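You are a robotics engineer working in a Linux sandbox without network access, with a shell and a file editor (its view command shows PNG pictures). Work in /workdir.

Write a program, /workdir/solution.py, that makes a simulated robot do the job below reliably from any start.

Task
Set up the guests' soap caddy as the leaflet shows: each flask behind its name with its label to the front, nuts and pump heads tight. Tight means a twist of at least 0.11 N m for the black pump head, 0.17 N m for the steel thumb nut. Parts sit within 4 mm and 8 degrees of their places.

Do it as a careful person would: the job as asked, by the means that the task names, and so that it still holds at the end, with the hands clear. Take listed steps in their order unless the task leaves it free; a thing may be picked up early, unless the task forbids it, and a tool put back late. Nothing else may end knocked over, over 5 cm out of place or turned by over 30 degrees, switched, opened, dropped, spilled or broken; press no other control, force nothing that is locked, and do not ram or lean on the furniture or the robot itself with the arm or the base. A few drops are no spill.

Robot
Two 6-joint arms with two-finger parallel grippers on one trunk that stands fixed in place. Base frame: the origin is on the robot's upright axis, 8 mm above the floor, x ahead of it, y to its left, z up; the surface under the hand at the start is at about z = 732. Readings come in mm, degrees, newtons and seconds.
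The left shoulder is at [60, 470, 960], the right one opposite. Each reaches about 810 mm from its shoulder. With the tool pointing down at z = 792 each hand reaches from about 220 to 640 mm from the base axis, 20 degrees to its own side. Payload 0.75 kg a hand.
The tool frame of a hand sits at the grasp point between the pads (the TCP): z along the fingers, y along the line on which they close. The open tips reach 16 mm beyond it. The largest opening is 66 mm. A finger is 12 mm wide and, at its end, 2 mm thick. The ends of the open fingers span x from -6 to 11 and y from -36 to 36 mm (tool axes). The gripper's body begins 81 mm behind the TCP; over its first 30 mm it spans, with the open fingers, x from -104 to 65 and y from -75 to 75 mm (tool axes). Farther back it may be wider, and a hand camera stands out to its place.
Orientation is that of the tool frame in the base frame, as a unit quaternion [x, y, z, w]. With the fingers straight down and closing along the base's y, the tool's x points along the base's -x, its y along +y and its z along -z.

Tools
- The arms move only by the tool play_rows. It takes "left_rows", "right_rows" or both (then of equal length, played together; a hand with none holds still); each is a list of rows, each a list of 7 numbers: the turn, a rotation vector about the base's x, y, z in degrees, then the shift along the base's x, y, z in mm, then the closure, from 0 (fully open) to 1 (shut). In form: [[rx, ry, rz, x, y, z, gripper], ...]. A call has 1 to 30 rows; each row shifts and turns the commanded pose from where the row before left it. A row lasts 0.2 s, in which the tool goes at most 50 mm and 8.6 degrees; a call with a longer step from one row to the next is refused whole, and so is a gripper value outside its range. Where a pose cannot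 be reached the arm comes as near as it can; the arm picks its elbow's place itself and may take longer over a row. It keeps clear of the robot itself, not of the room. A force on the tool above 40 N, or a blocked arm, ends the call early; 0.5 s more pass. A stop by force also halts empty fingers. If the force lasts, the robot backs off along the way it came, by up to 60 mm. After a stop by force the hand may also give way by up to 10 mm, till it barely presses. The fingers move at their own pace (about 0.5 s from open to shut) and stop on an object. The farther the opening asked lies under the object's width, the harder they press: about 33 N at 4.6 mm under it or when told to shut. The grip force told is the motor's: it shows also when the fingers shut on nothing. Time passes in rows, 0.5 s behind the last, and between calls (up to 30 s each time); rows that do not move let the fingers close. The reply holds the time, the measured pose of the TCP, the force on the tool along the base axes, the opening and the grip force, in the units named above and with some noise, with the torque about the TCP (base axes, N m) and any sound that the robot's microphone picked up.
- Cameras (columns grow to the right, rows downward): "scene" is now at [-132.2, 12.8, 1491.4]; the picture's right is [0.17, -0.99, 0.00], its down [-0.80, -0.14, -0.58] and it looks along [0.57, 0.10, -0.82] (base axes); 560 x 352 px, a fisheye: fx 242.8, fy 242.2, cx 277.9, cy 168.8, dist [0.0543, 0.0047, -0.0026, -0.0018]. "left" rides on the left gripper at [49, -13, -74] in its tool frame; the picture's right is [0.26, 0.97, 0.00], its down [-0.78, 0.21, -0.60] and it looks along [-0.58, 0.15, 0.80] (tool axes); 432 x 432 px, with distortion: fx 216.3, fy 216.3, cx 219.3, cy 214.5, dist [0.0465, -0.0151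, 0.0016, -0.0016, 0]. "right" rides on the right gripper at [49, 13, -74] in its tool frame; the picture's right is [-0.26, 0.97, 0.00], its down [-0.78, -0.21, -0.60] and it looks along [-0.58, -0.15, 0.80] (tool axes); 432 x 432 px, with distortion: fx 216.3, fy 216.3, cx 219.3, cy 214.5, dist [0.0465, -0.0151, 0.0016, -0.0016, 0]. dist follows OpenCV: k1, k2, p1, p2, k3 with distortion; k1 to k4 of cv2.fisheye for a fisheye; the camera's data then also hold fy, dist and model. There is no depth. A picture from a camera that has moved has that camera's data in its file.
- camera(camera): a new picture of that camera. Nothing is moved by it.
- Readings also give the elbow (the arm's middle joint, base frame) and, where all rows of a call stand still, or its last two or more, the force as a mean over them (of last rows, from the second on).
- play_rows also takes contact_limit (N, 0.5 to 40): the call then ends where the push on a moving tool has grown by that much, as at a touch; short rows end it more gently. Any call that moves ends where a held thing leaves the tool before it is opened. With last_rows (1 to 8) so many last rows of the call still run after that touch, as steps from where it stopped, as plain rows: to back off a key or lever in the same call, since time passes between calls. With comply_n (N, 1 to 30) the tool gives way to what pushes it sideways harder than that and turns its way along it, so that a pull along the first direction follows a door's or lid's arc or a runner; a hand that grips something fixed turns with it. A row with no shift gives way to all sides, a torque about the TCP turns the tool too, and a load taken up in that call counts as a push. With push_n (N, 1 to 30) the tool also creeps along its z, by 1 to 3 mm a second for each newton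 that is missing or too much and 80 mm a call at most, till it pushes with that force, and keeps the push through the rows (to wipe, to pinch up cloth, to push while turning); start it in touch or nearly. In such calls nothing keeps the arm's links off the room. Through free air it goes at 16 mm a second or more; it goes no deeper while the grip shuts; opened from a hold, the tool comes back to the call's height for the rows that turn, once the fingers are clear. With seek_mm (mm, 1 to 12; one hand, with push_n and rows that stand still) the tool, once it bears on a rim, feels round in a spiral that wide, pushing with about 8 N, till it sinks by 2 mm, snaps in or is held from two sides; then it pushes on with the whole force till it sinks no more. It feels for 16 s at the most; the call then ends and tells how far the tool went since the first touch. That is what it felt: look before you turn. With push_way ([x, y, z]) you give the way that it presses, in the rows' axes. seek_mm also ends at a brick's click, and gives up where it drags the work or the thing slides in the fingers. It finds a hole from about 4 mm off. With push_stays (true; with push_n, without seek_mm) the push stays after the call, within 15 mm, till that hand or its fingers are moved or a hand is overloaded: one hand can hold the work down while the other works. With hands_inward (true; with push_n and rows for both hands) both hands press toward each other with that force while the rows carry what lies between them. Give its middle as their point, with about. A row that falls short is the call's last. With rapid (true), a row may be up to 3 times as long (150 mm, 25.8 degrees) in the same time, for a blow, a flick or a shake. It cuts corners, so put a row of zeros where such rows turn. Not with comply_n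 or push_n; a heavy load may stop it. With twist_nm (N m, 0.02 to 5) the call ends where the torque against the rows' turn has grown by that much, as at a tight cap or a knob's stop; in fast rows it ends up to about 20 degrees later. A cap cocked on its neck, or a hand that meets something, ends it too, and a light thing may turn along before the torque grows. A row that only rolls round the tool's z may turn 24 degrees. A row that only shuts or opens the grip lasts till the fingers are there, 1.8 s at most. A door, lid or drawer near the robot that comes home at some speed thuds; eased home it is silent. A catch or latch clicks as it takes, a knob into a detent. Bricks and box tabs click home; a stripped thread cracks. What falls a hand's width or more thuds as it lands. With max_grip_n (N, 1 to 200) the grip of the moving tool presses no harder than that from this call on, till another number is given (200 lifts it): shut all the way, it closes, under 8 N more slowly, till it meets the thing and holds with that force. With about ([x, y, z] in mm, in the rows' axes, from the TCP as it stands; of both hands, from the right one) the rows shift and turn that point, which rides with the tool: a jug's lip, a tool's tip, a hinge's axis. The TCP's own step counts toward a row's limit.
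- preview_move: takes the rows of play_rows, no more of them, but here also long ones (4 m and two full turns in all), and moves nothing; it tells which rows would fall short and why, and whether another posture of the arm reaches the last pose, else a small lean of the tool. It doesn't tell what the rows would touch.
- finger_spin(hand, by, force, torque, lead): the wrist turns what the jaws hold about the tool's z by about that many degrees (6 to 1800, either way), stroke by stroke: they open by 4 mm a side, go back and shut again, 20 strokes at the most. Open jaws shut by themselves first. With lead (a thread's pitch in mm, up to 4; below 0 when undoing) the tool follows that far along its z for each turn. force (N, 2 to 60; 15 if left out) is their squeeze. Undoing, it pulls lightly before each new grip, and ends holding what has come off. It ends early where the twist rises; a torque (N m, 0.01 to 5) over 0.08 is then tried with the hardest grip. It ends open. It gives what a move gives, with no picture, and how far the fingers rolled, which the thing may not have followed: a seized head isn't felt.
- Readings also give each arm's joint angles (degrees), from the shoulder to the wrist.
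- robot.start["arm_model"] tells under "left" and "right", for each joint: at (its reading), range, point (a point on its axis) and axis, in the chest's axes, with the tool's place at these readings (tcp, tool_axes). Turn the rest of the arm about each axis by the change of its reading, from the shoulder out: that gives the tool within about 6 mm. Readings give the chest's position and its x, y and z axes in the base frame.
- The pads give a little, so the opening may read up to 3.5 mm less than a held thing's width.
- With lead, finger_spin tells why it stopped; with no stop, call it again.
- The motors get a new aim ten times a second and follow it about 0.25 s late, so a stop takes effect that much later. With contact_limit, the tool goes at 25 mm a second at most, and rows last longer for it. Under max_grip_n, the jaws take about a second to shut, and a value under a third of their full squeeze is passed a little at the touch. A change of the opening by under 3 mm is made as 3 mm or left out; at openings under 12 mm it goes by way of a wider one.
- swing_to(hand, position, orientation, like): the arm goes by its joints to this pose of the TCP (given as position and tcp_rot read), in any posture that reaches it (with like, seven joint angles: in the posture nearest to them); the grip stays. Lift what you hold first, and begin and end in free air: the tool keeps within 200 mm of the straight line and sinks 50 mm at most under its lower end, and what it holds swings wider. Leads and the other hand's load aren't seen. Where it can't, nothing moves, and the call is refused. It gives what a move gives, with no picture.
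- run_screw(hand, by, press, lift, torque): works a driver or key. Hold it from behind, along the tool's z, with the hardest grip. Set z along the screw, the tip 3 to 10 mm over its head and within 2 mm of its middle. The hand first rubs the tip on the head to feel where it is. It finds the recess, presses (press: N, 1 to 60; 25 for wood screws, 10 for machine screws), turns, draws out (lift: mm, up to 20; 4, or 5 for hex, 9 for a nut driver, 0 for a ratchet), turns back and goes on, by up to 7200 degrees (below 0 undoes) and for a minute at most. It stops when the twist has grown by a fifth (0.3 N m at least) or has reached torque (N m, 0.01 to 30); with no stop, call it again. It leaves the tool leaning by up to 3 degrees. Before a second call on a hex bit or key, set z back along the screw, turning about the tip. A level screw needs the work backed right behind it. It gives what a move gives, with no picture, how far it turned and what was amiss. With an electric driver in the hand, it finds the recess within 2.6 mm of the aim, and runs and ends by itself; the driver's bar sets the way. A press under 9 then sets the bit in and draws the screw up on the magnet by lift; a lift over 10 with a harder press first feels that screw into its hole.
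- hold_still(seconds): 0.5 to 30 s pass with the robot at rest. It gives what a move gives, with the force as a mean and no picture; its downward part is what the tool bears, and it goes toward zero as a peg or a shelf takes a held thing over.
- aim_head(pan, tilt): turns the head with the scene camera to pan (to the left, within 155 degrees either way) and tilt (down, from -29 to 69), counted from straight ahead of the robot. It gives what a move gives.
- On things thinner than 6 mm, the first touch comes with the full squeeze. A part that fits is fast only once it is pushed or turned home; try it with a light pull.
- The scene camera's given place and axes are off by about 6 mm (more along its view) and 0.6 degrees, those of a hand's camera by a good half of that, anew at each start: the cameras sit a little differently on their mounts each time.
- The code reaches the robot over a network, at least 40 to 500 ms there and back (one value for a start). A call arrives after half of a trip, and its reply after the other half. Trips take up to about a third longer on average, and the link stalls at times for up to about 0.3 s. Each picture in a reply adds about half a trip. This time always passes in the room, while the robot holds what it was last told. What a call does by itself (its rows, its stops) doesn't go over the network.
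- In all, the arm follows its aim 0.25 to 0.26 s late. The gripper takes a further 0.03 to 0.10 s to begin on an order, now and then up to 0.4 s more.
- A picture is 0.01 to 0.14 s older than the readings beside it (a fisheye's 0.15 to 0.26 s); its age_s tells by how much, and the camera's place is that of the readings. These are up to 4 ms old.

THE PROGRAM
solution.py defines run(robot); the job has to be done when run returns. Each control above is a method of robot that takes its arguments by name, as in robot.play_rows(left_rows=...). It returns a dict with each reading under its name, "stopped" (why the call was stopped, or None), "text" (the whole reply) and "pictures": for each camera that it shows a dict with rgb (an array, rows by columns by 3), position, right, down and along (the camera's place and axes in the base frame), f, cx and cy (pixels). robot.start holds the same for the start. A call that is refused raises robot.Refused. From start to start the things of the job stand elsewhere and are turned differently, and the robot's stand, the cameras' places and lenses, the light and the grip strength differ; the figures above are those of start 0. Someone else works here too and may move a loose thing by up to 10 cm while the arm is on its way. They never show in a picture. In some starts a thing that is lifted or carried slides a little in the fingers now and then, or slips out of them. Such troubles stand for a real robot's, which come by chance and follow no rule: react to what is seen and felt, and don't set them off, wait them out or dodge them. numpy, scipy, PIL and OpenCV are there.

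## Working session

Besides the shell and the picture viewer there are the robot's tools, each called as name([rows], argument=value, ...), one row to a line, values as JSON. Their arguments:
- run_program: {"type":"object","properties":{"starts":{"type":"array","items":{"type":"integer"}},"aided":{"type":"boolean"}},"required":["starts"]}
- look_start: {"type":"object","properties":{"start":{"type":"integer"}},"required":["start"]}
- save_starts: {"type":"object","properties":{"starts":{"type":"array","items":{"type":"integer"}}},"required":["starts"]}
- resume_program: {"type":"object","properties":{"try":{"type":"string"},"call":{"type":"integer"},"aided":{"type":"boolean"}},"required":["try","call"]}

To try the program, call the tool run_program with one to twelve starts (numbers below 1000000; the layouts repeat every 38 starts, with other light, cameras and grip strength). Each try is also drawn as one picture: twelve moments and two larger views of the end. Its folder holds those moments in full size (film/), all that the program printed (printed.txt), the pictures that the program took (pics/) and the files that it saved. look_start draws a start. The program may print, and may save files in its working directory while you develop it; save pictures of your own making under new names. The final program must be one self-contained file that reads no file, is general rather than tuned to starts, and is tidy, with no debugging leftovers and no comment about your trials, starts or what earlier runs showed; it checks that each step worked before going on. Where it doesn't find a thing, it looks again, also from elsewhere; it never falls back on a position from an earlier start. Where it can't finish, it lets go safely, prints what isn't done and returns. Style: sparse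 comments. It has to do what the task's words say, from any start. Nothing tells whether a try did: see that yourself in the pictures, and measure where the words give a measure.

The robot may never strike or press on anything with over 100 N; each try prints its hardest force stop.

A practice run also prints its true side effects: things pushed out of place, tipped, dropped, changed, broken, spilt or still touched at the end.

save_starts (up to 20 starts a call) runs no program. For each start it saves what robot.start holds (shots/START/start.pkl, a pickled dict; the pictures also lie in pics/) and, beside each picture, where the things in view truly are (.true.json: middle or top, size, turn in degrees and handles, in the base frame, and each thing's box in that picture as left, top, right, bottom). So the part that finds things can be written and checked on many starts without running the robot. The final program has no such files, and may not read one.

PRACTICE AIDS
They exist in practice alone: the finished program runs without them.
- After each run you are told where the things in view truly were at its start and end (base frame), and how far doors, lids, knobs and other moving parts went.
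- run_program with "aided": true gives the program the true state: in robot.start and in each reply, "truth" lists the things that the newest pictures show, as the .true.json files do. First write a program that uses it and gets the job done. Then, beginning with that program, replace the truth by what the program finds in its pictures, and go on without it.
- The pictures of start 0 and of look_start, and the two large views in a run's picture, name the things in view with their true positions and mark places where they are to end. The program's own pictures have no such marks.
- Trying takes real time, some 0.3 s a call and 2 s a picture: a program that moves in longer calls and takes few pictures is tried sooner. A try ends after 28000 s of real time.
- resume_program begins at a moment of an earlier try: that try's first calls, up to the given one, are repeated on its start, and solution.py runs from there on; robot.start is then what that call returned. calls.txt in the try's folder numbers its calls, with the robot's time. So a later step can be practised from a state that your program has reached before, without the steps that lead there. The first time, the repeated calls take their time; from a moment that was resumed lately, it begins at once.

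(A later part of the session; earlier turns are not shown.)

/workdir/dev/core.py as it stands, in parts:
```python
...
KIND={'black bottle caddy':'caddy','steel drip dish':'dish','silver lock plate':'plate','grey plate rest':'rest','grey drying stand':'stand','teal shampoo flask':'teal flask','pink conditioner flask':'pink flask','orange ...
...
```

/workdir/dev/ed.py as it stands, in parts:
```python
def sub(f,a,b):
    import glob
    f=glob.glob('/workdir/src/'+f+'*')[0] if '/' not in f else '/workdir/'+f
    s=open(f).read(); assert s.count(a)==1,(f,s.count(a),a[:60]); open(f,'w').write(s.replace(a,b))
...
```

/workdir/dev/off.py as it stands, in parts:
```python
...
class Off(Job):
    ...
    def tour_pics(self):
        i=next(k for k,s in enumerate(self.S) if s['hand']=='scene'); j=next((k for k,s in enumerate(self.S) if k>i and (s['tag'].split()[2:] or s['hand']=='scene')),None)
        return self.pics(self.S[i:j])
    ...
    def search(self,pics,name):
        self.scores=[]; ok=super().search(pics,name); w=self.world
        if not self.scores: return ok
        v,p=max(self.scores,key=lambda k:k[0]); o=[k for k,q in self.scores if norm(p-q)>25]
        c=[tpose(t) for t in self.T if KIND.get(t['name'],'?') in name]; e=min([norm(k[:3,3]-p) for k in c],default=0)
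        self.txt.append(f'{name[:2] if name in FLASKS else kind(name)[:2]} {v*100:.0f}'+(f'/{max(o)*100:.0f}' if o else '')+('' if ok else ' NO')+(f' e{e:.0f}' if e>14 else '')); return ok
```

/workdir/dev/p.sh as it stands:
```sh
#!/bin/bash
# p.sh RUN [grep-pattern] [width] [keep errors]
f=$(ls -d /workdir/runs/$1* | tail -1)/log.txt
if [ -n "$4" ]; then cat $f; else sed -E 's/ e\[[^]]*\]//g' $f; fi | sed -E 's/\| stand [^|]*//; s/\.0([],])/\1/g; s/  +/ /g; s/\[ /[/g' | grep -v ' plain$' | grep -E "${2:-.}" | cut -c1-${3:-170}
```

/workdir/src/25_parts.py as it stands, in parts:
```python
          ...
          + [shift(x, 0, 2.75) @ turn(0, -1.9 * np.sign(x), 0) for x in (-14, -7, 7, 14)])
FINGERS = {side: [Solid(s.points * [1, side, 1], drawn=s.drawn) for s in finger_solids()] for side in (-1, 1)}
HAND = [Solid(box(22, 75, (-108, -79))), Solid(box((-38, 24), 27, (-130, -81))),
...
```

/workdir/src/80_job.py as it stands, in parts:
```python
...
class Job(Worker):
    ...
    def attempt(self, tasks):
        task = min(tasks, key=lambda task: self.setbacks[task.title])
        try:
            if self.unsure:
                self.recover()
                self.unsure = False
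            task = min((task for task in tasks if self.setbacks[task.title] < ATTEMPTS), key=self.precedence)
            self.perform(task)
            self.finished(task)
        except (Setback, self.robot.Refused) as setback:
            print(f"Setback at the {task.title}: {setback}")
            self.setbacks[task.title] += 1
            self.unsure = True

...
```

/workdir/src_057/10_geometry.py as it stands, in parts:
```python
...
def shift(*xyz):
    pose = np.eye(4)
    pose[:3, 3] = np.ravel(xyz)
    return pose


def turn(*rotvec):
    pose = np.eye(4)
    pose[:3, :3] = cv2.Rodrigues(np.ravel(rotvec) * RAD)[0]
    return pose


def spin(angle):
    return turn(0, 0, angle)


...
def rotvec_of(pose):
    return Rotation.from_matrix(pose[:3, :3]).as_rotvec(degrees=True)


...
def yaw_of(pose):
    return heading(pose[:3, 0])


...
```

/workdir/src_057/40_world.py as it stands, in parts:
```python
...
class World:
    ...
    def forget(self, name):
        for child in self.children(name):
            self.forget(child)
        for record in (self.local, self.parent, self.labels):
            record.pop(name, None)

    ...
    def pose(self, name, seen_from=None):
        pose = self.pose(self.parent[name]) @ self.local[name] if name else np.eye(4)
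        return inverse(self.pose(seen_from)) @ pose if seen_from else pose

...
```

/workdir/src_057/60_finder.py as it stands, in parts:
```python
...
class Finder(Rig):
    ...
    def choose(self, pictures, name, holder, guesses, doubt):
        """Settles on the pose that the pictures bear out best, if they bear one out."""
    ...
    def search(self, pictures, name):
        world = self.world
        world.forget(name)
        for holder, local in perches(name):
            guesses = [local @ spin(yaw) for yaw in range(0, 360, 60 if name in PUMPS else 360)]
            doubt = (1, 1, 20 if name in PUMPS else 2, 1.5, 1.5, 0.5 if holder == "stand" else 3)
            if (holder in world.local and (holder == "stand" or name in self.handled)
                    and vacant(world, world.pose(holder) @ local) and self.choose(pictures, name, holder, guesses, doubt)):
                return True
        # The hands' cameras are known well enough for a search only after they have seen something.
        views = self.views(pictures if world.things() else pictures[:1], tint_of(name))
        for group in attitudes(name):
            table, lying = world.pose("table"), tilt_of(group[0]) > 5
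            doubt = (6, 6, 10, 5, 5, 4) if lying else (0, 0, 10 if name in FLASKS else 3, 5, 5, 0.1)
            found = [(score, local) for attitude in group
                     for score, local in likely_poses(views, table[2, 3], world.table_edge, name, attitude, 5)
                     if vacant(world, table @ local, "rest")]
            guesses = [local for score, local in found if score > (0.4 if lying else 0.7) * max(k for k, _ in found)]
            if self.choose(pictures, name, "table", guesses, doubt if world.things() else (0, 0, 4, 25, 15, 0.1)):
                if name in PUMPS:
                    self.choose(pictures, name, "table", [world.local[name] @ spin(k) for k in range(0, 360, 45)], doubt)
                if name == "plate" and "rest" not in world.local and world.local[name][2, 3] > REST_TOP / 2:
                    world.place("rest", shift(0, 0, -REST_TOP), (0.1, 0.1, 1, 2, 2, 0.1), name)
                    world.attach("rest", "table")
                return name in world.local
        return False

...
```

View /workdir/pics/m.png

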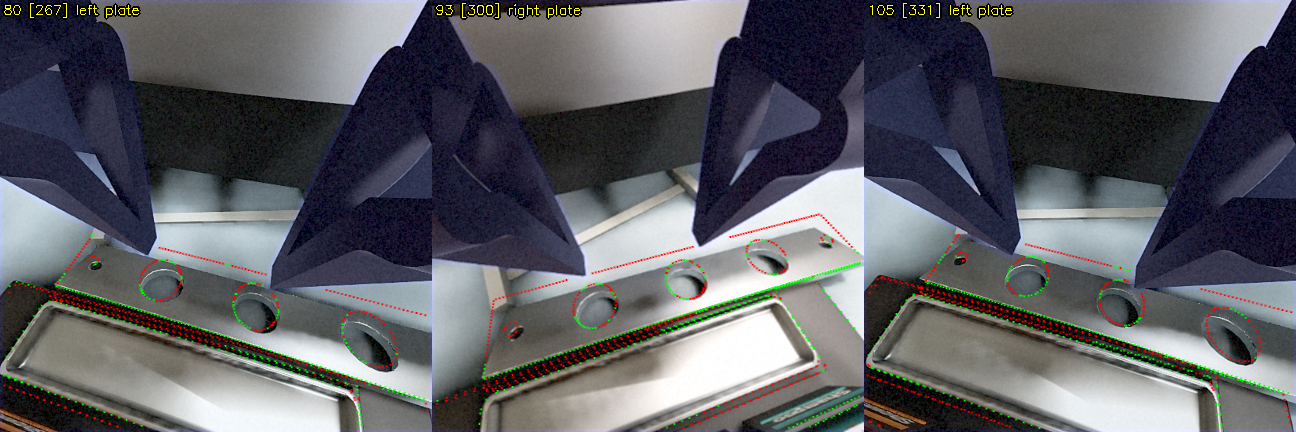

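```bash
cd /workdir/runs; ls | wc -l; ls | cut -c1-3 | sort | uniq -c | tail -22 | tr '\n' ';'; echo; grep -H "Setback" 04*/log.txt 05*/log.txt 06*/log.txt 058*/printed.txt 2>/dev/null | cut -c1-150 | sed 's/log.txt://; s/Setback at the//' | head -70
```

```text
134
     12 032;      3 038;      6 039;      1 040;      6 041;      1 042;      1 043;      1 044;      1 045;      1 046;      1 047;      1 048;      1 049;      1 050;      1 051;     10 052;      6 053;      8 054;      1 055;      8 057;      2 058;     12 062;
041_start380/ orange flask: the orange flask does not go into its place
041_start380/ right thumb nut: no grip takes the second nut to its place
041_start380/ right thumb nut: the second nut has not taken its thread
041_start380/ left thumb nut: stopped in row 5 (left hand): the force on the tool passed its limit at 40 N (the readings are fro
041_start380/ left thumb nut: stopped in row 3 (left hand): the force on the tool passed its limit at 40 N (the readings are fro
041_start380/ left thumb nut: stopped in row 3 (left hand): the force on the tool passed its limit at 40 N (the readings are fro
041_start380/ right thumb nut: stopped in row 3 (left hand): the force on the tool passed its limit at 40 N (the readings are fr
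041_start380/ left thumb nut: stopped in row 21 (left hand): the force on the tool passed its limit at 44 N (the readings are fr
041_start380/ right thumb nut: stopped in row 5 (left hand): the held thing left the tool; the commanded pose is now the measure
041_start380/ left thumb nut: the nut or its place is not to be seen
041_start380/ left thumb nut: the nut or its place is not to be seen
041_start380/ right thumb nut: the nut or its place is not to be seen
041_start380/ right thumb nut: the nut or its place is not to be seen
041_start381/ drip dish: the dish does not sit right
041_start381/ left thumb nut: the second nut has not taken its thread
041_start381/ right thumb nut: stopped in row 5 (right hand): the force on the tool passed its limit at 40 N (the readings are f
041_start381/ left thumb nut: stopped in row 2 (right hand): the force on the tool passed its limit at 40 N (the readings are fr
041_start381/ right thumb nut: stopped in row 8 (right hand): the force on the tool passed its limit at 44 N (the readings are f
041_start381/ left thumb nut: stopped in row 5 (right hand): the force on the tool passed its limit at 40 N (the readings are fr
041_start381/ right thumb nut: stopped in row 4 (right hand): the force on the tool passed its limit at 40 N (the readings are f
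041_start381/ left thumb nut: no place to set the second nut down
041_start381/ right thumb nut: no place to set the second nut down
041_start381/ left thumb nut: no place to set the second nut down
041_start381/ right thumb nut: no place to set the second nut down
041_start381/ left thumb nut: stopped in row 5 (right hand): the force on the tool passed its limit at 40 N (the readings are fr
041_start381/ right thumb nut: stopped in row 6 (right hand): the force on the tool passed its limit at 40 N (the readings are f
041_start382/ drip dish: the dish or its place is not to be seen
041_start382/ teal flask: the teal flask does not go into its place
041_start382/ teal flask: the teal flask does not go into its place
041_start382/ left thumb nut: the grip missed the second nut
041_start382/ left thumb nut: stopped in row 6 (left hand): the held thing left the tool; the commanded pose is now the measured
041_start382/ right thumb nut: the first nut is not where it was
041_start382/ right thumb nut: stopped in row 18 (left hand): the held thing left the tool; the commanded pose is now the measur
041_start382/ left thumb nut: stopped in row 25 (left hand): the held thing left the tool; the commanded pose is now the measure
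041_start382/ left thumb nut: stopped in row 30 (left hand): the held thing left the tool; the commanded pose is now the measure
041_start383/ left thumb nut: the second nut has not taken its thread
041_start383/ left thumb nut: the grip missed the second nut
041_start383/ right thumb nut: the nut or its place is not to be seen
041_start383/ right thumb nut: the nut or its place is not to be seen
041_start383/ left thumb nut: the nut or its place is not to be seen
041_start383/ left thumb nut: the nut or its place is not to be seen
041_start383/ right thumb nut: the nut or its place is not to be seen
041_start383/ right thumb nut: the nut or its place is not to be seen
041_start383/ left thumb nut: the nut or its place is not to be seen
041_start383/ left thumb nut: the nut or its place is not to be seen
041_start383/ right thumb nut: the nut or its place is not to be seen
041_start383/ right thumb nut: the nut or its place is not to be seen
041_start384/ left thumb nut: the second nut has not taken its thread
041_start384/ left thumb nut: stopped in row 29 (left hand): the held thing left the tool; the commanded pose is now the measure
041_start384/ right thumb nut: the first nut does not go into its place
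041_start384/ right thumb nut: the first nut has not taken its thread
041_start384/ left thumb nut: the first nut is not in the hand as it was
041_start384/ right thumb nut: stopped in row 16 (right hand): the held thing left the tool; the commanded pose is now the measu
041_start384/ left thumb nut: the second nut does not get tight
041_start386/ left thumb nut: the first nut has not taken its thread
041_start386/ right thumb nut: stopped in row 4 (left hand): the arm was blocked; the commanded pose is now the measured one
041_start386/ left thumb nut: stopped in row 3 (left hand): the arm was blocked; the commanded pose is now the measured one
041_start386/ right thumb nut: stopped in row 2 (left hand): the force on the tool passed its limit at 40 N (the readings are fr
041_start386/ left thumb nut: stopped in row 3 (left hand): the force on the tool passed its limit at 40 N (the readings are fro
041_start386/ right thumb nut: stopped in row 3 (left hand): the force on the tool passed its limit at 40 N (the readings are fr
041_start386/ left thumb nut: stopped in row 12 (left hand): the force on the tool passed its limit at 54 N (the readings are fr
041_start386/ right thumb nut: stopped in row 5 (left hand): the arm was blocked; the commanded pose is now the measured one
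041_start386/ left thumb nut: stopped in row 5 (left hand): the force on the tool passed its limit at 40 N (the readings are fro
041_start386/ right thumb nut: stopped in row 5 (left hand): the arm was blocked; the commanded pose is now the measured one
041_start386/ left thumb nut: stopped in row 5 (left hand): the force on the tool passed its limit at 40 N (the readings are fro
041_start386/ right thumb nut: the nut or its place is not to be seen
052_start380/ drip dish: the dish is not where it was
052_start380/ drip dish: the dish does not go into its place
052_start380/ drip dish: the grip missed the dish
052_start380/ drip dish: the dish does not go into its place
```

```bash
cd /workdir; cat src/45_room.py src/47_plans.py
```

```text
# ---------------------------------------------------------------- room to move

def surface_points(solids, spacing=5):
    rng, points = np.random.default_rng(0), []
    for solid in solids:
        hull = ConvexHull(solid.points)
        found = [np.linspace(a, b, int(norm(a - b) / 2) + 2) for a, b in solid.ends]
        for corners in solid.points[hull.simplices]:
            area = norm(np.cross(corners[1] - corners[0], corners[2] - corners[0])) / 2
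            found.append(rng.dirichlet((1, 1, 1), int(area / spacing ** 2)) @ corners)
        found = np.concatenate(found)
        for hole in solid.holes:
            found = found[(found @ hole.planes[:, :3].T + hole.planes[:, 3]).max(1) > 0.01]
        points.append(found[np.unique(np.round(found / spacing), axis=0, return_index=True)[1]])
    return np.concatenate(points)


class Bulk:
    """Convex pieces in the tool's frame, each with the distance that it should keep from things."""

    def __init__(self, opening, load=None):
        pieces = [(solid.points, 15) for solid in HAND]
        for side in (-1, 1):
            tip, joint = box((-2, 9), (0, 2), (16,)), box((-6.5, 11.5), (1.5, 6.5), (3,))
            knuckle = box((-22, 21), (6, 25), (-40,))
            for points, want in ((np.r_[tip, joint], 2), (np.r_[joint, knuckle], 6),
                                 (np.r_[knuckle, box(27.5, (7, 26.5), (-79, -50))], 10)):
                pieces.append(((points + [0, opening / 2, 0]) * [1, side, 1], want))
        if load is not None:
            pieces.append((load, 12))
        planes = [np.unique(ConvexHull(points).equations.round(4), axis=0) for points, _ in pieces]
        self.planes = np.array([np.resize(k, (max(map(len, planes)), 4)) for k in planes], np.float32)
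        self.corners = np.array([np.resize(points, (16, 3)) for points, _ in pieces])
        self.want = vec(*[want for _, want in pieces])


def hand_points(tool, opening):
    fingers = [(FINGER_POINTS + [0, opening / 2, 0]) * [1, side, 1] for side in (-1, 1)]
    return apply(tool, np.concatenate([HAND_POINTS, *fingers]))


def arm_points(hand, tool, opening):
    frames = arm_frames(hand, joints_for(hand, tool))
    return np.r_[hand_points(tool, opening), apply(frames[2], FOREARM_POINTS)]


POINTS = {name: surface_points(solids) for name, solids in SHAPES.items()}
CORNERS = {name: box(*zip(points.min(0), points.max(0))) for name, points in POINTS.items()}
HAND_POINTS, FINGER_POINTS = surface_points(HAND, 12), surface_points(FINGERS[1])
FOREARM_POINTS = surface_points([Solid(box(60, 60, (-40, FOREARM)))], 20)
# The edge of the robot's own platform, with the distance that the arms keep from it.
PLATFORM_POINTS = surface_points([Solid(box((130, 184), 610, (765, 842)))], 8)


class Room:
    """What a hand has to keep clear of."""

    def __init__(self, world, without=(), more=()):
        clouds = [apply(world.pose(name), POINTS[name]) for name in world.things() if name not in without]
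        points = np.concatenate([PLATFORM_POINTS, *clouds, *more])
        self.points = points[np.argsort(points[:, 2])].astype(np.float32)
        self.heights, self.floor = self.points[:, 2].copy(), world.pose("table")[2, 3]

    def gaps(self, bulk, tool):
        corners = apply(tool, bulk.corners)
        gaps = corners[..., 2].min(1) - self.floor
        near = self.points[np.searchsorted(self.heights, np.float32(self.floor + gaps.min() - 40)):]
        low, high = corners.min((0, 1)) - 40, corners.max((0, 1)) + 40
        near = near[(near[:, 1] > low[1]) & (near[:, 1] < high[1]) & (near[:, 0] > low[0]) & (near[:, 0] < high[0])]
        planes = (bulk.planes @ inverse(tool)).astype(np.float32)
        return np.minimum(gaps, (planes[..., :3] @ near.T + planes[..., 3:]).max(1).min(1, initial=40))

    def crowding(self, bulk, tool, extra=0):
        gaps = self.gaps(bulk, tool)
        return BLOCKED if gaps.min() < 0 else np.sum(np.maximum(1 - gaps / (bulk.want + extra), 0) ** 2) * 3


def route(world, room, bulk, hand, goal):
    """Joint angles along a clear way to a tool pose, by a lazily checked road map; None if there is none."""
    rng, scale, start = np.random.default_rng(0), vec(9, 9, 6, 3.5, 3.5, 1.6), world.pose(hand)
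    nodes = [world.joints_at(hand, start), world.joints_at(hand, goal)]
    vias = [raised(end, height) for end in (start, goal) for height in (30, 70, 120, 180, 250)]
    vias += [end @ shift(0, 0, -back) for end in (start, goal) for back in (40, 100)]
    for share in np.clip(rng.uniform(-0.3, 1.3, 50), 0, 1):
        between = world.tool_at(hand, nodes[0] + share * (nodes[1] - nodes[0]))
        vias.append(shift(rng.uniform((-130, -80, 0), (50, 80, 240))) @ between)
    vias = [world.within_reach(hand, via) for via in vias]
    nodes = np.array(nodes + [world.joints_at(hand, via) for via in vias if world.strain(hand, via) < BLOCKED])
    lengths = norm((nodes[:, None] - nodes) * scale, axis=2)
    tight = np.array([0, 0] + [room.crowding(bulk, world.tool_at(hand, q), 18) for q in nodes[2:]])
    costs, checked = lengths + 40 + 30 * (tight[:, None] + tight), {}

    def between(i, j, stride):
        return np.linspace(nodes[i], nodes[j], int(lengths[i, j] / stride) + 2)[1:]

    for _ in range(600):
        before, path = dijkstra(costs, indices=0, return_predecessors=True)[1], [1]
        while path[0] != 0:
            path.insert(0, before[path[0]])
        edges = list(zip(path, path[1:]))
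        fresh = [edge for edge in edges if frozenset(edge) not in checked]
        if not fresh:
            clear = all(checked[frozenset(edge)] < BLOCKED for edge in edges)
            return np.concatenate([between(*edge, 45) for edge in edges]) if clear else None
        (i, j), total = fresh[0], 0
        for q in rng.permutation(between(i, j, 22)[:-1]):
            total += room.crowding(bulk, world.tool_at(hand, q), 18)
            if total >= BLOCKED:
                break
        checked[frozenset((i, j))] = total
        costs[i, j] = costs[j, i] = costs[i, j] + 60 * total
    return None
# ---------------------------------------------------------------- choosing grips

# width: between the pads; opening: of the jaws around it; tips: height of the fingertips on the part.
# Heights over its seat: lift, from where it comes straight down; entry, where it can catch; inside, where it is past that.
Handling = namedtuple("Handling", "width opening tips lift entry inside", defaults=(0, 0, 0))
HANDLING = {"dish": Handling(1.5, 17.5, 4.8, 26, 5.5, 2.2), "flask": Handling(23, 43, 126.5, 56, 34.5, 29),
            "plate": Handling(42, 53, -3, 40, 21, 11.5), "nut": Handling(23, 37, 4.5, 25, 3, 1.5),
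            "pump": Handling(31.5, 44, 4.5, 118, 8, 4), "pump's top": Handling(21, 34, 38.5),
            "pump's tube": Handling(3.5, 22, -35), "plate's holes": Handling(37, 56, 0)}
Grip = namedtuple("Grip", "hand handling lean tool")
# aside: the displacements that take the part out from under something before it is lifted.
Move = namedtuple("Move", "cost grip holder local final aside", defaults=(BLOCKED, None, None, None, False, [np.eye(4)]))
LEANS = (0, 10, 20, 30, 38, 45, 52, -10, -20, -30, -38)
FLAT_LEANS = (60, 70, 80, 90, 105, 120, 135, -50, -65, -80, -95, -115)
APPROACH = 56
NOZZLE = np.linspace((0, -12, 43), (0, -28, 40), 6)
bulk_for = functools.cache(Bulk)


def kind(name):
    return name.split()[-1]


def lift_from(holder, name):
    return 28 if holder in ("table", "rest") else HANDLING[kind(name)].lift


def backed(tool, distance):
    return tool @ shift(0, 0, -distance)


def hold_at(point, bearing, lean):
    """A tool pose that points toward the bearing as it leans, with its lowest fingertip corner level with the point."""
    rise = max((16 - PAD[2]) * np.cos(lean * RAD) + 5.5 * abs(np.sin(lean * RAD)), 5.5)
    return shift(point + rise * UP) @ spin(bearing) @ turn(0, -lean, 0) @ DOWNWARD @ shift(-PAD)


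def holds(part):
    """Tool poses in the part's frame, with their leans, extra costs and the piece that is gripped."""
    tips = HANDLING[part].tips
    if part == "dish":
        for x, y, higher, bearing, lean in itertools.product((-35, 0, 35), (-17.3, 17.3), (0, 2.7), (0, 180), LEANS):
            yield hold_at(vec(x, y, tips + higher), bearing, lean), lean, abs(x) / 15 + higher / 2, part
    elif part == "plate":
        for x, aslant, bearing, lean in itertools.product((-20, 0, 20), (-20, -14, -8, 0, 8, 14, 20), (0, 180), LEANS):
            slanted = shift(x, 0, 3) @ turn(aslant, 0, 0) @ shift(0, 0, -3 - 0.27 * abs(aslant))
            yield slanted @ hold_at(tips * UP, bearing, lean), lean, abs(x) / 5 + abs(aslant) / 6, part
            if not aslant:
                yield hold_at(vec(x, 0, 2.8), bearing, lean), lean, abs(x) / 5 + 4, part
        for x, height, bearing, lean in itertools.product((-31, 31), (-1, 2.8), (90, 270), (0, 10, -10, 20, -20, 30, -30)):
            yield hold_at(vec(x, 0, height), bearing, lean), lean, 2 + height / 2 + abs(lean) / 15, "plate's holes"
    else:
        for bearing, lean in itertools.product(range(0, 360, 15), LEANS + FLAT_LEANS):
            yield hold_at(tips * UP, bearing, lean), lean, (lean < 0) / 2, part
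            if part == "pump":
                yield hold_at(HANDLING["pump's top"].tips * UP, bearing, lean), lean, (lean < 0) / 2 + 1, "pump's top"
            for lower in (0, 30) if part == "pump" and abs(lean) > 75 else ():
                yield hold_at((HANDLING["pump's tube"].tips - lower) * UP, bearing, lean), lean, 3 + lower / 30, "pump's tube"


def tipped(seat, grip, offset):
    """The dish over its seat with one corner low, the one across from the fingers and away from the shoulder."""
    corner = -np.sign(vec(apply(inverse(seat), SHOULDER[grip.hand])[0], grip.tool[1, 3], 0))
    return shift(offset * corner + 5 * UP) @ turn(-10 * corner[1], 3 * corner[0], 0)


def overhang(grip):
    """How far the fingertips reach below the upright part."""
    return max(-apply(grip.tool, box((-2, 9), (0,), (16,)))[:, 2].min(), 0)


def nozzle_gap(tool, opening):
    """Between a pump's nozzle and the fingers of a tool that is given in the pump's frame."""
    fingers = bulk_for(opening).planes[len(HAND):]
    return (fingers[..., :3] @ apply(inverse(tool), NOZZLE).T + fingers[..., 3:]).max(1).min() - 3


@functools.cache
def ways_to_hold(name):
    """Grips with their costs."""
    found = []
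    for tool, lean, cost, piece in holds(kind(name)):
        handling = HANDLING[piece]
        planes, own = bulk_for(handling.opening).planes, apply(inverse(tool), POINTS[name][::3])
        if name in FLASKS + PUMPS and (planes[..., :3] @ own.T + planes[..., 3:]).max(1).min() < 1:
            continue
        if name in PUMPS:
            gap = min(nozzle_gap(backed(tool, k), handling.opening) for k in (0, 15, 30, 45))
            if gap < 3.5 or nozzle_gap(tool, handling.width) < 1.5:
                continue
            cost += max(9 - gap, 0) / 8
        cost += 2.2 + abs(lean) / 40 if lean in FLAT_LEANS else (lean / 40) ** 2
        found += [(cost, Grip(hand, handling, lean, tool)) for hand in HANDS]
    return found


def ranked(options):
    return sorted((option for option in options if option[0] < BLOCKED), key=lambda option: option[0])


def some(options, count):
    """The best of the ranked options and a sample of the rest."""
    return options[:count] + options[count::len(options) // count + 1]


def vacant(world, pose, but=None):
    return all(norm(world.pose(name)[:3, 3] - pose[:3, 3]) > 20 for name in world.things() if name != but)


def cheaper(*moves):
    return min(moves, key=lambda move: move.cost)


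def seats_of(task):
    """A pump's nozzle ends as it was set on; it faces the front as on the leaflet wherever a grip allows that."""
    yaws = [(0, yaw) for yaw in task.yaws] + [(15 + abs(k) / 60, k) for k in range(-160, 181, 20) if task.parts == PUMPS]
    return [Move(cost, None, task.holder, task.local @ spin(yaw), True) for cost, yaw in yaws]


class Planner:
    """Finds a grip that takes a part from where it is to its seat, or else to a place in between."""

    def __init__(self, world, name, held=None, shunned=()):
        self.world, self.name, self.room = world, name, Room(world, [name])
        self.exits, self.leeway = ([], 4 + overhang(held) * (name not in PUMPS)) if held else (self.ways_out(), 0)
        options = [(cost + shunned.count(grip[:3]), grip) for cost, grip in ways_to_hold(name)]
        self.first = [(0, held)] if held else self.usable(self.exits, options)

    def ways_out(self):
        """The part's present place, with the ways that free it."""
        world, is_pump = self.world, self.name in PUMPS
        here, pose = Move(0, None, world.parent[self.name], world.local[self.name]), world.pose(self.name)
        own = apply(pose, POINTS[self.name])
        above = self.room.points[self.room.heights > own[:, 2].min() + 17]
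        overhead, around, found = cKDTree(above[:, :2]), cKDTree(above), []
        if here.holder not in ("table", "rest") or overhead.query(own[:, :2])[0].min() > 5:
            return [here]

        def caught(points):
            return enclosed(SHAPES["stand"][2:], world.pose("stand"), points).sum() if "stand" in world.local else 0

        rise, margin = (7, 18) if is_pump else (3, 8)
        first_gap = around.query(own + rise * UP)[0].min()
        for bearing, veer in itertools.product(range(0, 360, 15), (0,) if is_pump else (0, -0.5, 0.5, -1, 1)):
            way = apply(spin(bearing + heading(pose[:3, 2]) * is_pump), (1, 0, 0))
            # It is not sure on which side of a near thing a pump's tube lies, so that is drawn out lengthwise.
            cost, aside = abs(veer) / 2 + 10 * np.sin(bearing * RAD) ** 2 * (is_pump and first_gap < 8), []
            for distance in range(0, 160, 4):
                aside.append(nudged(pose, np.r_[veer * distance * UP, distance * way + rise * UP]) @ inverse(pose))
                moved = apply(aside[-1], own)
                gap = around.query(moved, distance_upper_bound=20)[0].min()
                cost += 0.08 + max(12 - gap, 0) / 40 + 3 * (gap < min(first_gap - 1.5, 5) or caught(moved) > caught(own))
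                if cost > 25 or abs(veer) * distance > 30:
                    break
                if overhead.query(moved[:, :2], distance_upper_bound=20)[0].min() > margin:
                    found.append(here._replace(cost=cost, aside=aside))
                    break
        return ranked(found)[:6] or [here._replace(cost=25)]

    def reaching(self, place, options):
        """Adds to each grip's cost that of reaching a place with it. Also gives tool poses that have to be clear."""
        pose, final = self.world.pose(place.holder) @ place.local, kind(self.name) * place.final
        costs, grips = zip(*options)
        tools = pose @ np.array([tipped(pose, grip, 3) @ grip.tool if final == "dish" else grip.tool for grip in grips])
        back, left = APPROACH * (not final or final in THREADS), np.array([grip.hand == "left" for grip in grips])

        def strain(poses):
            result = np.zeros(len(poses))
            result[left], result[~left] = self.world.strain("left", poses[left]), self.world.strain("right", poses[~left])
            return result

        lifted = raised(place.aside[-1] @ tools, lift_from(place.holder, self.name))
        costs = 2 * sum(map(strain, (tools, lifted, backed(tools, back)))) + costs + place.cost + BLOCKED * (tools[:, 2, 2] > 0)
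        if final == "plate":
            costs += (np.maximum(np.abs(tools[:, 2, 1]) / RAD - 8, 0) / 2.5) ** 2
            costs += [BLOCKED * (grip.handling != HANDLING["plate"] or overhang(grip) > 10) for grip in grips]
        if final in THREADS:
            costs += np.minimum(strain(pose @ spin(-45) @ inverse(pose) @ tools), 0.5 if final == "pump" else 3)
        return costs, np.stack([tools, raised(place.aside[-1] @ tools, 25), backed(tools, back / 2)], axis=1)

    def crowded(self, cost, grip, tools):
        for tool in tools:
            if cost < BLOCKED:
                cost += self.room.crowding(bulk_for(grip.handling.opening), raised(tool, self.leeway))
        return cost

    def usable(self, places, options):
        """The grips that work at one of the places, the cheapest first."""
        costs, tools = map(np.array, zip(*[self.reaching(place, options) for place in places]))
        return ranked((min(self.crowded(costs[i, k], grip, tools[i, k]) for i in np.argsort(costs[:, k])[:3]), grip)
                      for k, (_, grip) in enumerate(options))

    def direct(self, places, options, bound=BLOCKED):
        """The cheapest move to one of the places with one of the grips."""
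        move = Move(bound)
        for place in places if options else ():
            costs, tools = self.reaching(place, options)
            for k in some(sorted(np.nonzero(costs < move.cost)[0], key=costs.item), 25):
                if costs[k] < move.cost:
                    grip = options[k][1]
                    move = cheaper(move, place._replace(cost=self.crowded(costs[k], grip, tools[k]), grip=grip))
        return move

    def by_way_of(self, stops, last, move):
        """A move to a stop from which one of the last grips goes on, if both are cheaper than the given move."""
        legs = [(self.reaching(stop, self.first)[0].min(), self.reaching(stop._replace(cost=0), last)[0].min(), stop)
                for stop in some(stops, 400)]
        for least, rest, stop in some(ranked((there + onward, onward, stop) for there, onward, stop in legs), 60):
            there = self.direct([stop] * int(least < move.cost), self.first, move.cost - rest - 0.3)
            if there.grip:
                onward = self.direct([stop._replace(cost=0)], last, move.cost - there.cost)
                move = there._replace(cost=there.cost + onward.cost) if onward.grip else move
        return move

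    def best(self, seats):
        lying = tilt_of(self.world.pose(self.name)) > 45
        if lying:
            seats = seats + [stop._replace(cost=stop.cost + 2) for stop in some(self.stops(), 40)]
        move = self.direct(seats, self.first)
        if not self.first or move.cost < min(self.first[0][0], 6 * lying) + 3 + 3 * lying:
            return move
        last = self.usable(seats, [option for option in ways_to_hold(self.name) if option[0] < 5])
        if last and not lying:
            move = self.by_way_of(self.stops(), last, move)
        if last and kind(self.name) in LYING and (lying or move.cost > 15):
            move = self.by_way_of(self.free_spots(LYING[kind(self.name)]), last, move)
        return move

    def stops(self):
        """Where the part can be left upright for a while."""
        world, name = self.world, self.name
        if name == "plate" and "rest" in world.local:
            return [Move(4, None, "rest", shift(0, y, REST_TOP) @ spin(yaw)) for y in (0, -12, 12, -18, 18)
                    for yaw in (0, 180)] + self.free_spots([np.eye(4)])
        if name not in PUMPS:
            return self.free_spots([np.eye(4)])
        return [Move(2, None, task.holder, task.local @ spin(yaw)) for task in STEPS[-1] for yaw in range(0, 360, 20)
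                if vacant(world, world.pose(task.holder) @ task.local, name)]

    def free_spots(self, attitudes):
        """Places on the bare table, which cost more far away and close to other things."""
        tree, here, found = cKDTree(self.room.points[::3, :2]), self.world.pose(self.name)[:2, 3], []
        yaws = range(0, 360, 360 if self.name in NUTS else 45)
        for x, y in itertools.product(range(250, 580, 40), range(-600, 601, 40)):
            if cv2.pointPolygonTest(self.world.table_edge, (x, y), True) > 90:
                for attitude, yaw in itertools.product(attitudes, yaws):
                    spot = shift(x, y, 0) @ spin(yaw) @ attitude
                    gap = tree.query(apply(spot, POINTS[self.name][::7])[:, :2], distance_upper_bound=60)[0].min()
                    if gap > 20:
                        found.append(Move(2.5 + max(55 - gap, 0) / 15 + norm(here - (x, y)) / 600, None, "table", spot))
        return ranked(found)


def best_stroke(world, name, options, wanted):
    """Of the grips with costs, the one that turns the part best clockwise, and how far it can."""
    room, pose, known = Room(world, [name]), world.pose(name), {}

    def possible(grip, angle):
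        tool = spin(-angle) @ grip.tool
        key = (*grip[:3], round(heading(tool[:3, 1]) / 7.5) % 48)
        if key not in known:
            tools = [backed(pose @ tool, k) for k in (0, APPROACH / 2, APPROACH)]
            known[key] = (all(world.strain(grip.hand, at) < 0.9 for at in tools[::2])
                          and all(room.crowding(bulk_for(grip.handling.opening), at) < 1.5 for at in tools))
        return known[key]

    strokes = []
    for cost, grip in options:
        angle = next((k for k in np.arange(0, 250, 7.5) if not possible(grip, k)), 250) - 7.5
        strokes.append(((min(angle, wanted) + angle / 1000) / (1.5 + cost), grip, min(angle, wanted)))
    return max(strokes, key=lambda stroke: stroke[0])[1:]
```

```bash
cd /workdir/runs; grep -H "Setback" 053*/log.txt 054*/log.txt 057*/log.txt 06*/log.txt 058*/printed.txt 2>/dev/null | sed 's/log.txt://; s/Setback at the//; s/; the commanded.*//; s/_start/ /' | cut -c1-120 | uniq -c | head -70
```

```text
      6 053 391/ drip dish: no grip takes the dish to its place
      2 053 392/ drip dish: the left hand cannot reach so far
      1 053 392/ drip dish: the dish does not sit right
      1 053 393/ drip dish: the dish does not sit right
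      1 053 394/ drip dish: the left hand cannot reach so far
      1 053 394/ drip dish: stopped in row 30 (left hand): the held thing left the tool
      3 053 394/ drip dish: the left hand cannot reach so far
      1 053 394/ drip dish: stopped in row 5 (left hand): the held thing left the tool
      1 054 392/ drip dish: the dish does not sit right
      2 054 392/ left thumb nut: the first nut does not sit right
      1 054 392/ pump head on the teal flask: the left hand cannot reach so far
      1 054 393/ lock plate: the grip missed the plate
      1 054 393/ lock plate: the caddy is not where it was
      1 054 393/ lock plate: the plate does not go into its place
      1 054 393/ lock plate: stopped in row 24 (left hand): the held thing left the tool
      1 054 394/ drip dish: the dish does not sit right
      1 054 394/ right thumb nut: the first nut is not where it was
      1 054 394/ right thumb nut: the first nut did not come along
      1 054 395/ left thumb nut: the caddy is not where it was
      1 054 395/ left thumb nut: no grip takes the first nut to its place
      4 054 395/ right thumb nut: no grip takes the first nut to its place
      2 054 395/ left thumb nut: no grip takes the first nut to its place
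      2 054 395/ right thumb nut: no grip takes the first nut to its place
      2 054 395/ left thumb nut: no grip takes the first nut to its place
      1 054 396/ left thumb nut: the caddy is not where it was
      1 054 396/ pump head on the teal flask: the third pump is not where it was
      2 054 399/ drip dish: the left hand cannot reach so far
      1 054 399/ drip dish: no clear way for the left hand
      2 054 399/ drip dish: the left hand cannot reach so far
      1 057 387/ pump head on the orange flask: the left hand cannot reach so far
      2 057 395/ left thumb nut: the first nut does not sit right
      1 057 395/ right thumb nut: the hand does not get to the second nut
      1 057 397/ pink flask: stopped in row 14 (left hand): the held thing left the tool
      1 057 397/ pump head on the orange flask: the pump or its place is not to be seen
      6 057 413/ lock plate: no grip takes the plate to its place
      1 057 417/ left thumb nut: the plate is not where it was
      1 062 402/ drip dish: the dish does not sit right
      1 062 404/ lock plate: stopped in row 5 (right hand): the held thing left the tool
      2 062 404/ lock plate: the plate does not go into its place
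      1 062 404/ lock plate: no place to set the plate down
      1 062 404/ lock plate: no grip takes the plate to its place
      1 062 404/ lock plate: no place to set the plate down
      1 062 407/ drip dish: no grip takes the dish to its place
      1 062 407/ left thumb nut: stopped in row 1 (left hand): the held thing left the tool
      1 062 408/ pink flask: the pink flask did not come along
      1 062 410/ pump head on the pink flask: the right hand cannot reach so far
      1 062 413/ lock plate: stopped in row 15 (right hand): the held thing left the tool
      4 062 413/ lock plate: the plate is not where it was
```

```bash
cd /workdir/dev; cat ed.py; cat t_f2.py; cat core.py; cat harness.py
```

```text
def sub(f,a,b):
    import glob
    f=glob.glob('/workdir/src/'+f+'*')[0] if '/' not in f else '/workdir/'+f
    s=open(f).read(); assert s.count(a)==1,(f,s.count(a),a[:60]); open(f,'w').write(s.replace(a,b))
def swap(f,a,b,new):
    """replace from a up to (not including) b"""
    import glob
    f=glob.glob('/workdir/src/'+f+'*')[0] if '/' not in f else '/workdir/'+f
    s=open(f).read(); i=s.index(a); j=s.index(b,i+1) if b else len(s); open(f,'w').write(s[:i]+new+s[j:])
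from off import *
for run in eval(sys.argv[1]):
    j=Off(run); t0=time.time(); j.take_stock(j.tour_pics()); print(run,'|'.join(j.txt),f'{time.time()-t0:.0f}s',flush=True)
import glob,sys,os
os.environ.setdefault('OPENBLAS_NUM_THREADS','1')
sys.path.insert(0,'/workdir/dev')
import pickle,time,json
from lib0 import loadshots,scatter,watchdog,extra
for _f in sorted(glob.glob('/workdir/src/*.py')):
    exec(compile(open(_f).read(),_f,'exec'))
np.set_printoptions(suppress=True,linewidth=200,precision=1)
cv2.setNumThreads(1)
def rundir(k): return sorted(glob.glob(f'/workdir/runs/{k}*'))[-1]
def draw(pic,marks=(),size=(432,432),roi=None,gam=0.6,text=''):
    im=(255*(pic.rgb[...,::-1]/255.)**gam).astype(np.uint8).copy()
    m=(pic.free<.5); im[m,0]=np.minimum(im[m,0].astype(int)+25,255)
    H,W=im.shape[:2]; x0,y0,x1,y1=0,0,W,H
    if roi is not None:
        lo,hi=roi.min(0),roi.max(0); c=(lo+hi)/2; asp=size[0]/size[1]; w=min(max(hi[0]-lo[0]+16,(hi[1]-lo[1]+16)*asp),W,H*asp); h=w/asp
        x0=int(np.clip(c[0]-w/2,0,W-w)); y0=int(np.clip(c[1]-h/2,0,H-h)); x1=x0+int(w); y1=y0+int(h)
    sc=np.array(size)/[x1-x0,y1-y0]
    im=cv2.resize(im[y0:y1,x0:x1],size,interpolation=cv2.INTER_CUBIC)
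    for px,good in marks:
        for p,g in zip(px,good):
            q=((p-[x0,y0]+.5)*sc-.5)
            cv2.circle(im,(int(q[0]*8),int(q[1]*8)),8 if sc[0]>2.2 else 3,(0,255,0) if g>.3 else (0,0,255),-1,cv2.LINE_AA,3)
    if not pic.fisheye: im=im[::-1,::-1].copy()
    for i,t in enumerate(text.split('\n')):
        cv2.putText(im,t,(3,14+15*i),0,.45,(0,0,0),3); cv2.putText(im,t,(3,14+15*i),0,.45,(0,255,255),1)
    return im
def montage(ims,nc,fn='/workdir/pics/m.png'):
    ims=list(ims)
    while len(ims)%nc: ims.append(ims[0]*0)
    cv2.imwrite(fn,np.vstack([np.hstack(ims[i:i+nc]) for i in range(0,len(ims),nc)]))
KIND={'black bottle caddy':'caddy','steel drip dish':'dish','silver lock plate':'plate','grey plate rest':'rest','grey drying stand':'stand','teal shampoo flask':'teal flask','pink conditioner flask':'pink flask','orange shower gel flask':'orange flask','steel thumb nut':'nut','black pump head':'pump'}
def tpose(t):
    p=shift(*t['centre'])@spin(t['yaw'])
    return p@shift(0,7,25) if 'pump' in t['name'] else p@shift(0,0,-t['size'][2]/2)
def true_poses(T):
    out={}; n={'nut':list(NUTS),'pump':list(PUMPS)}
    for t in T:
        k=KIND.get(t['name'])
        if k: out[n[k].pop(0) if k in n else k]=tpose(t)
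    return out
from core import *
import core, traceback, re
class DevJob(Job):
    n=0; calls=0; truth=None
    def call(self,control,**k):
        self.calls+=1
        super().call(control,**k); r=self.readings
        if r.get('truth'): self.truth=r['truth']
        pickle.dump((self.calls,control,k,{a:b for a,b in r.items() if a not in('pictures','text')},{h:self.world.pose(h) for h in HANDS}),open('calls.pkl','ab'))
        if r['stopped'] and 'torque grew' not in r['stopped'] or extra(r): print('!! [%d]'%self.calls,control,r['stopped'],extra(r))
        return r['stopped']
    def snap(self,camera):
        self.calls+=1; r=self.robot.camera(camera=camera); self.last=r['pictures'][camera]
        if r.get('truth'): self.truth=r['truth']
        return Picture(camera,self.last,self.readings)
    def save(self,pic,marks=(),tag=''):
        w=self.world; d=dict(self.last)
        pickle.dump(dict(n=self.n,tag=f'[{self.calls}] {pic.camera} {tag}',hand=pic.camera,pic=d,pose=pic.pose,free=np.packbits(pic.free>.5),truth=self.truth,poses={k:w.pose(k) for k in w.local},
            reply={k:v for k,v in pic.readings.items() if k not in('pictures','truth','text')},marks=list(marks)),open('shots.pkl','ab'))
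        self.n+=1
    looking=False
    def picture(self,camera):
        p=super().picture(camera)
        if not self.looking: print(f'#{self.n} [{self.calls}] {camera} plain'); self.save(p)
        return p
    def err(self,k):
        c=[tpose(t) for t in self.truth or [] if KIND.get(t['name'],'?') in k]
        return f' e{min((step_between(p,self.world.pose(k)) for p in c),key=lambda e:norm(e[3:]))[2:]}' if c else ''
    def look(self,camera,names):
        self.looking=True
        try: pic,M=super().look(camera,names)
        finally: self.looking=False
        out=[f'{k[:6]} {m.score:.2f}/{m.length:.0f}/{m.surprise:.1f}'+(self.err(k) if k in('caddy',names[-1]) else '') for k,m in M.items() if m.length or k==names[-1]]
        print(f'#{self.n} [{self.calls}] {camera}',' | '.join(out))
        self.save(pic,[(m.outline.pixels,m.agreement) for m in M.values() if m.length],names[-1] if names else '')
        return pic,M
    def trace(self,tag,name,holder,local):
        w=self.world; h=w.parent[name]; r=self.readings
        print(f'  [{self.calls}] {tag} {name}',step_between(local,w.pose(name,holder)),*([r[h+'_wrist_force'],r[h+'_grip_width']] if h in HANDS else []))
    def checkpoint(self,tag=''):
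        pickle.dump((self.world.__dict__,{h:(a.lead,a.closure) for h,a in self.arms.items()},{k:v for k,v in self.__dict__.items() if k not in('robot','world','arms','readings','last')}),open(f'state_{self.calls}.pkl','wb'))
        print('** CHECKPOINT',self.calls,'t',self.readings['time'],'cpu',round(time.process_time()),tag,flush=True)
    def restore(self,run,call):
        W,A,D=pickle.load(open(rundir(run)+f'/state_{call}.pkl','rb')); self.world.__dict__.update(W); self.__dict__.update(D); self.n=0
        for h,(l,c) in A.items(): self.arms[h].lead,self.arms[h].closure=l,c
    def planned(self,name,m):
        g=m.grip; print(f'== [{self.calls}] {name} {g.hand} lean {g.lean} w{g.handling.width} to {m.holder} cost {m.cost:.1f}',m.local[:3,3],round(yaw_of(m.local)),m.final,flush=True)
    def stroked(self,name,task,h,angle,firmly,turned,stopped,twist):
        r=self.readings; w=self.world; T=self.truth or []; C=[t['yaw'] for t in T if ('bottle caddy' if name in NUTS else task.holder.split()[0]) in t['name']]
        y=[int(wrap(c-t["yaw"])) for t in T for c in C if kind(name) in t["name"] and norm(t["centre"]-w.pose(name)[:3,3])<35]
        print(f'  [{self.calls}] stroke {name} {h[0]}{self.grips[h].lean} w{r[h+"_grip_width"]} {"FIRM"*bool(firmly)} {turned:.0f}/{angle:.0f} sum {self.turned[task.title]:.0f} {"STOP"*bool(stopped)} Tz {twist:.2f} g{r[h+"_grip_force"]:.0f} y{y} F',np.round(r[h+'_wrist_force']),'pad',apply(inverse(w.pose(name))@w.pose(h),PAD))
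    def tried(self,name,score):
        if name=='step': return print('   step',score[2:])
        self.scores=getattr(self,'scores',[])+[round(float(score),2)]
    def choose(self,pictures,name,holder,*a):
        self.scores=[]; r=super().choose(pictures,name,holder,*a)
        print('   choose',name,holder,self.scores,r,*([self.world.pose(name)[:3,3],self.err(name)] if r else [])); return r
    stop=None
    def finished(self,task):
        self.checkpoint('done '+task.title)
        if DevJob.stop and len(self.done)>=DevJob.stop: raise StopIteration
    def recover(self):
        self.checkpoint('recover'); super().recover(); self.unsure=False; self.checkpoint('recovered')
def verdict(T):
    C=[tpose(t) for t in T if 'bottle caddy' in t['name']]; out=[]
    want={'dish':[(0,-31.1,17)],'teal':[(-62,ROW,81)],'pink':[(0,ROW,81)],'orange':[(62,ROW,81)],'lock':[(0,ROW,134)],'nut':[(x,ROW,145) for x in POSTS],'pump':[(x,ROW-7,113) for x in SLOTS]}
    for t in T if C else []:
        for k,W in want.items():
            if k in t['name']:
                e=min((apply(inverse(C[0]),t['centre'])-w for w in W),key=norm); y=wrap(t['yaw']-yaw_of(C[0]),180 if k in('dish','lock') else 1 if k=='nut' else 360)
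                out.append(k[:2]+('' if norm(e)<3 and abs(e[2])<1.6 and abs(y)<5 else f'{e}/{y:.0f}'))
    return ' '.join(out)
def devrun(robot,sec=7000,resume=None,stop=None):
    out=sys.stdout; sys.stdout=open('log.txt','w',buffering=1)
    watchdog(sec); job=DevJob(robot)
    if resume: job.restore(*resume)
    else: job.begin()
    DevJob.stop=stop
    try: job.work()
    except StopIteration: pass
    except BaseException as e: print('!! CRASH',traceback.format_exc()); job.checkpoint('crash')
    job.finish(); job.checkpoint('end'); job.snap('scene'); sys.stdout=out
    L=open('log.txt').read().split('\n'); n=0
    O=[]
    for l in L:
        if l.startswith('** '): n=l.split()[2]
        if l.startswith(('Setback','!!')+(() if stop else ('Not done','The caddy'))):
            t=f'{n} '+l.replace('Setback at the ','').replace('play_rows ','').replace('pump head on the ','P ')[:90]
            if not O or re.sub(r'\d','',t)[:50]!=re.sub(r'\d','',O[-1])[:50]: O.append(t)
    print(*O[:7],*O[7:][-1:],sep='\n')
    print('pecks',sum('lowered' in l for l in L),'moves',sum(l.startswith('==') for l in L),'cpu',round(time.process_time()),verdict([t for t in job.truth or [] if not stop or 'bottle caddy' in t['name'] or any(KIND.get(t['name'],'?') in k for k in job.done.values())]))
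```

```bash
cd /workdir/dev; cat > e1.py <<'E'
from ed import *
sub('25','''FINGERS = {side''','''# How a flat part lies over the table when it has fallen with one side on something.
PROPPED = [shift(0, 0, 0.35 * abs(roll)) @ turn(roll, 0, 0) for roll in (-24, -12, 12, 24)]
FINGERS = {side''')
sub('60','''                if name == "plate" and "rest" not in world.local and world.local[name][2, 3] > REST_TOP / 2:
''','''                elif name in self.handled & {"dish", "plate"}:
                    level = shift(*world.local[name][:2, 3], 0) @ spin(yaw_of(world.local[name]))
                    self.choose(pictures, name, "table", [world.local[name]] + [level @ k for k in PROPPED], (3, 3, 2, 3, 3, 3))
                elif name == "plate" and "rest" not in world.local and world.local[name][2, 3] > REST_TOP / 2:
''')
E
python3 e1.py; cat > t_drop.py <<'E'
from off import *
j=Off(sys.argv[1],int(sys.argv[2])); name=sys.argv[3]; j.world.forget(name); P=j.tour_pics(); t0=time.time(); j.search(P,name); w=j.world
print([round(float(v),2) for v,_ in j.scores],f'{time.time()-t0:.0f}s'); p=w.pose(name,'table'); print(p[:3,3],rotvec_of(spin(-yaw_of(p))@p),yaw_of(p))
print([(t['centre'],t['size'],t['yaw']) for t in j.T if KIND.get(t['name'],'?') in name])
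E
timeout 300 python3 t_drop.py 062_start413 234 plate; grep -n "recover" ../runs/062_start404/log.txt | head -3;  ./p.sh 062_start407 . 150 | grep -B6 -A12 "left the tool; the c.*\[\]" | head -40
```

```text
[-0.09, 0.24, 0.24, 0.32, 0.35, 0.36, 0.26, 0.25, 0.35, 0.35] 12s
[273.   32.4   8.3] [-22.6  -0.2  -0. ] 88.2301756137951
[([271.0, 28.0, 749.0], [248.0, 42.0, 6.0], -92.0)]
1:** CHECKPOINT 7 t 14.4 cpu 1 recover
26:** CHECKPOINT 32 t 63.3 cpu 59 recovered
180:** CHECKPOINT 271 t 501.2 cpu 76 recover
 [751] stroke second nut l52 w0.0 FIRM 37/14 sum 2370 Tz 0.10 g26 y[-13] F [-2. -2. -3.] pad [-10.2 -6.2 24.2]
#154 [754] left whole 0.57/1150/3.4 | second 0.57/316/1.3 | plate 0.65/354/1.6
 [759] stroke second nut l52 w22.8 FIRM 6/14 sum 2377 STOP Tz -0.16 g33 y[-13] F [-5. 6. 0.] pad [-0.3 1.1 15.8]
#155 [762] left whole 0.63/995/1.7 | second 0.56/327/0.7 | plate 0.69/348/2.0
 [766] stroke second nut l52 w23.8 FIRM 37/14 sum 2413 Tz 0.26 g33 y[1] F [12. -10. -7.] pad [0.7 -1.2 12.6]
#156 [769] left whole 0.62/1145/2.9 | second 0.55/291/1.6 | plate 0.68/362/2.0
!! [777] play_rows stopped in row 1 (left hand): the held thing left the tool; the commanded pose is now the measured one []
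 [777] stroke second nut l52 w0.0 FIRM 36/14 sum 2450 STOP Tz 0.11 g25 y[1] F [-7. 7. -2.] pad [2.2 -2.7 26.2]
Setback at the left thumb nut: stopped in row 1 (left hand): the held thing left the tool; the commanded pose is now the measured one
** CHECKPOINT 777 t 1429.3 cpu 102 recover
** CHECKPOINT 805 t 1482.9 cpu 105 recovered
#168 [808] left whole 0.62/1165/2.2 | plate 0.75/385/3.1 | second 0.59/228/1.1
 [815] stroke second nut l52 w23.8 FIRM 37/14 sum 2487 Tz 0.26 g33 y[1] F [14. -12. -3.] pad [-0.7 -0.9 14.4]
#169 [818] left whole 0.57/1120/2.2 | second 0.55/321/1.2 | plate 0.67/349/2.1
 [822] stroke second nut l52 w24.1 FIRM 36/14 sum 2523 Tz 0.24 g34 y[1] F [10. -9. -0.] pad [-0.9 -0.6 14.1]
#170 [825] left whole 0.59/1145/2.4 | second 0.57/318/1.2 | plate 0.69/355/2.6
 [830] stroke second nut l52 w23.8 FIRM 36/14 sum 2559 Tz 0.25 g33 y[3] F [11. -11. -2.] pad [-1.1 -1. 15.9]
#171 [833] left whole 0.60/1150/2.0 | second 0.59/322/1.2 | plate 0.66/365/2.2
 [837] stroke second nut l52 w23.8 FIRM 36/14 sum 2596 Tz 0.23 g32 y[3] F [13. -12. -3.] pad [-1.1 -1.2 14.9]
```

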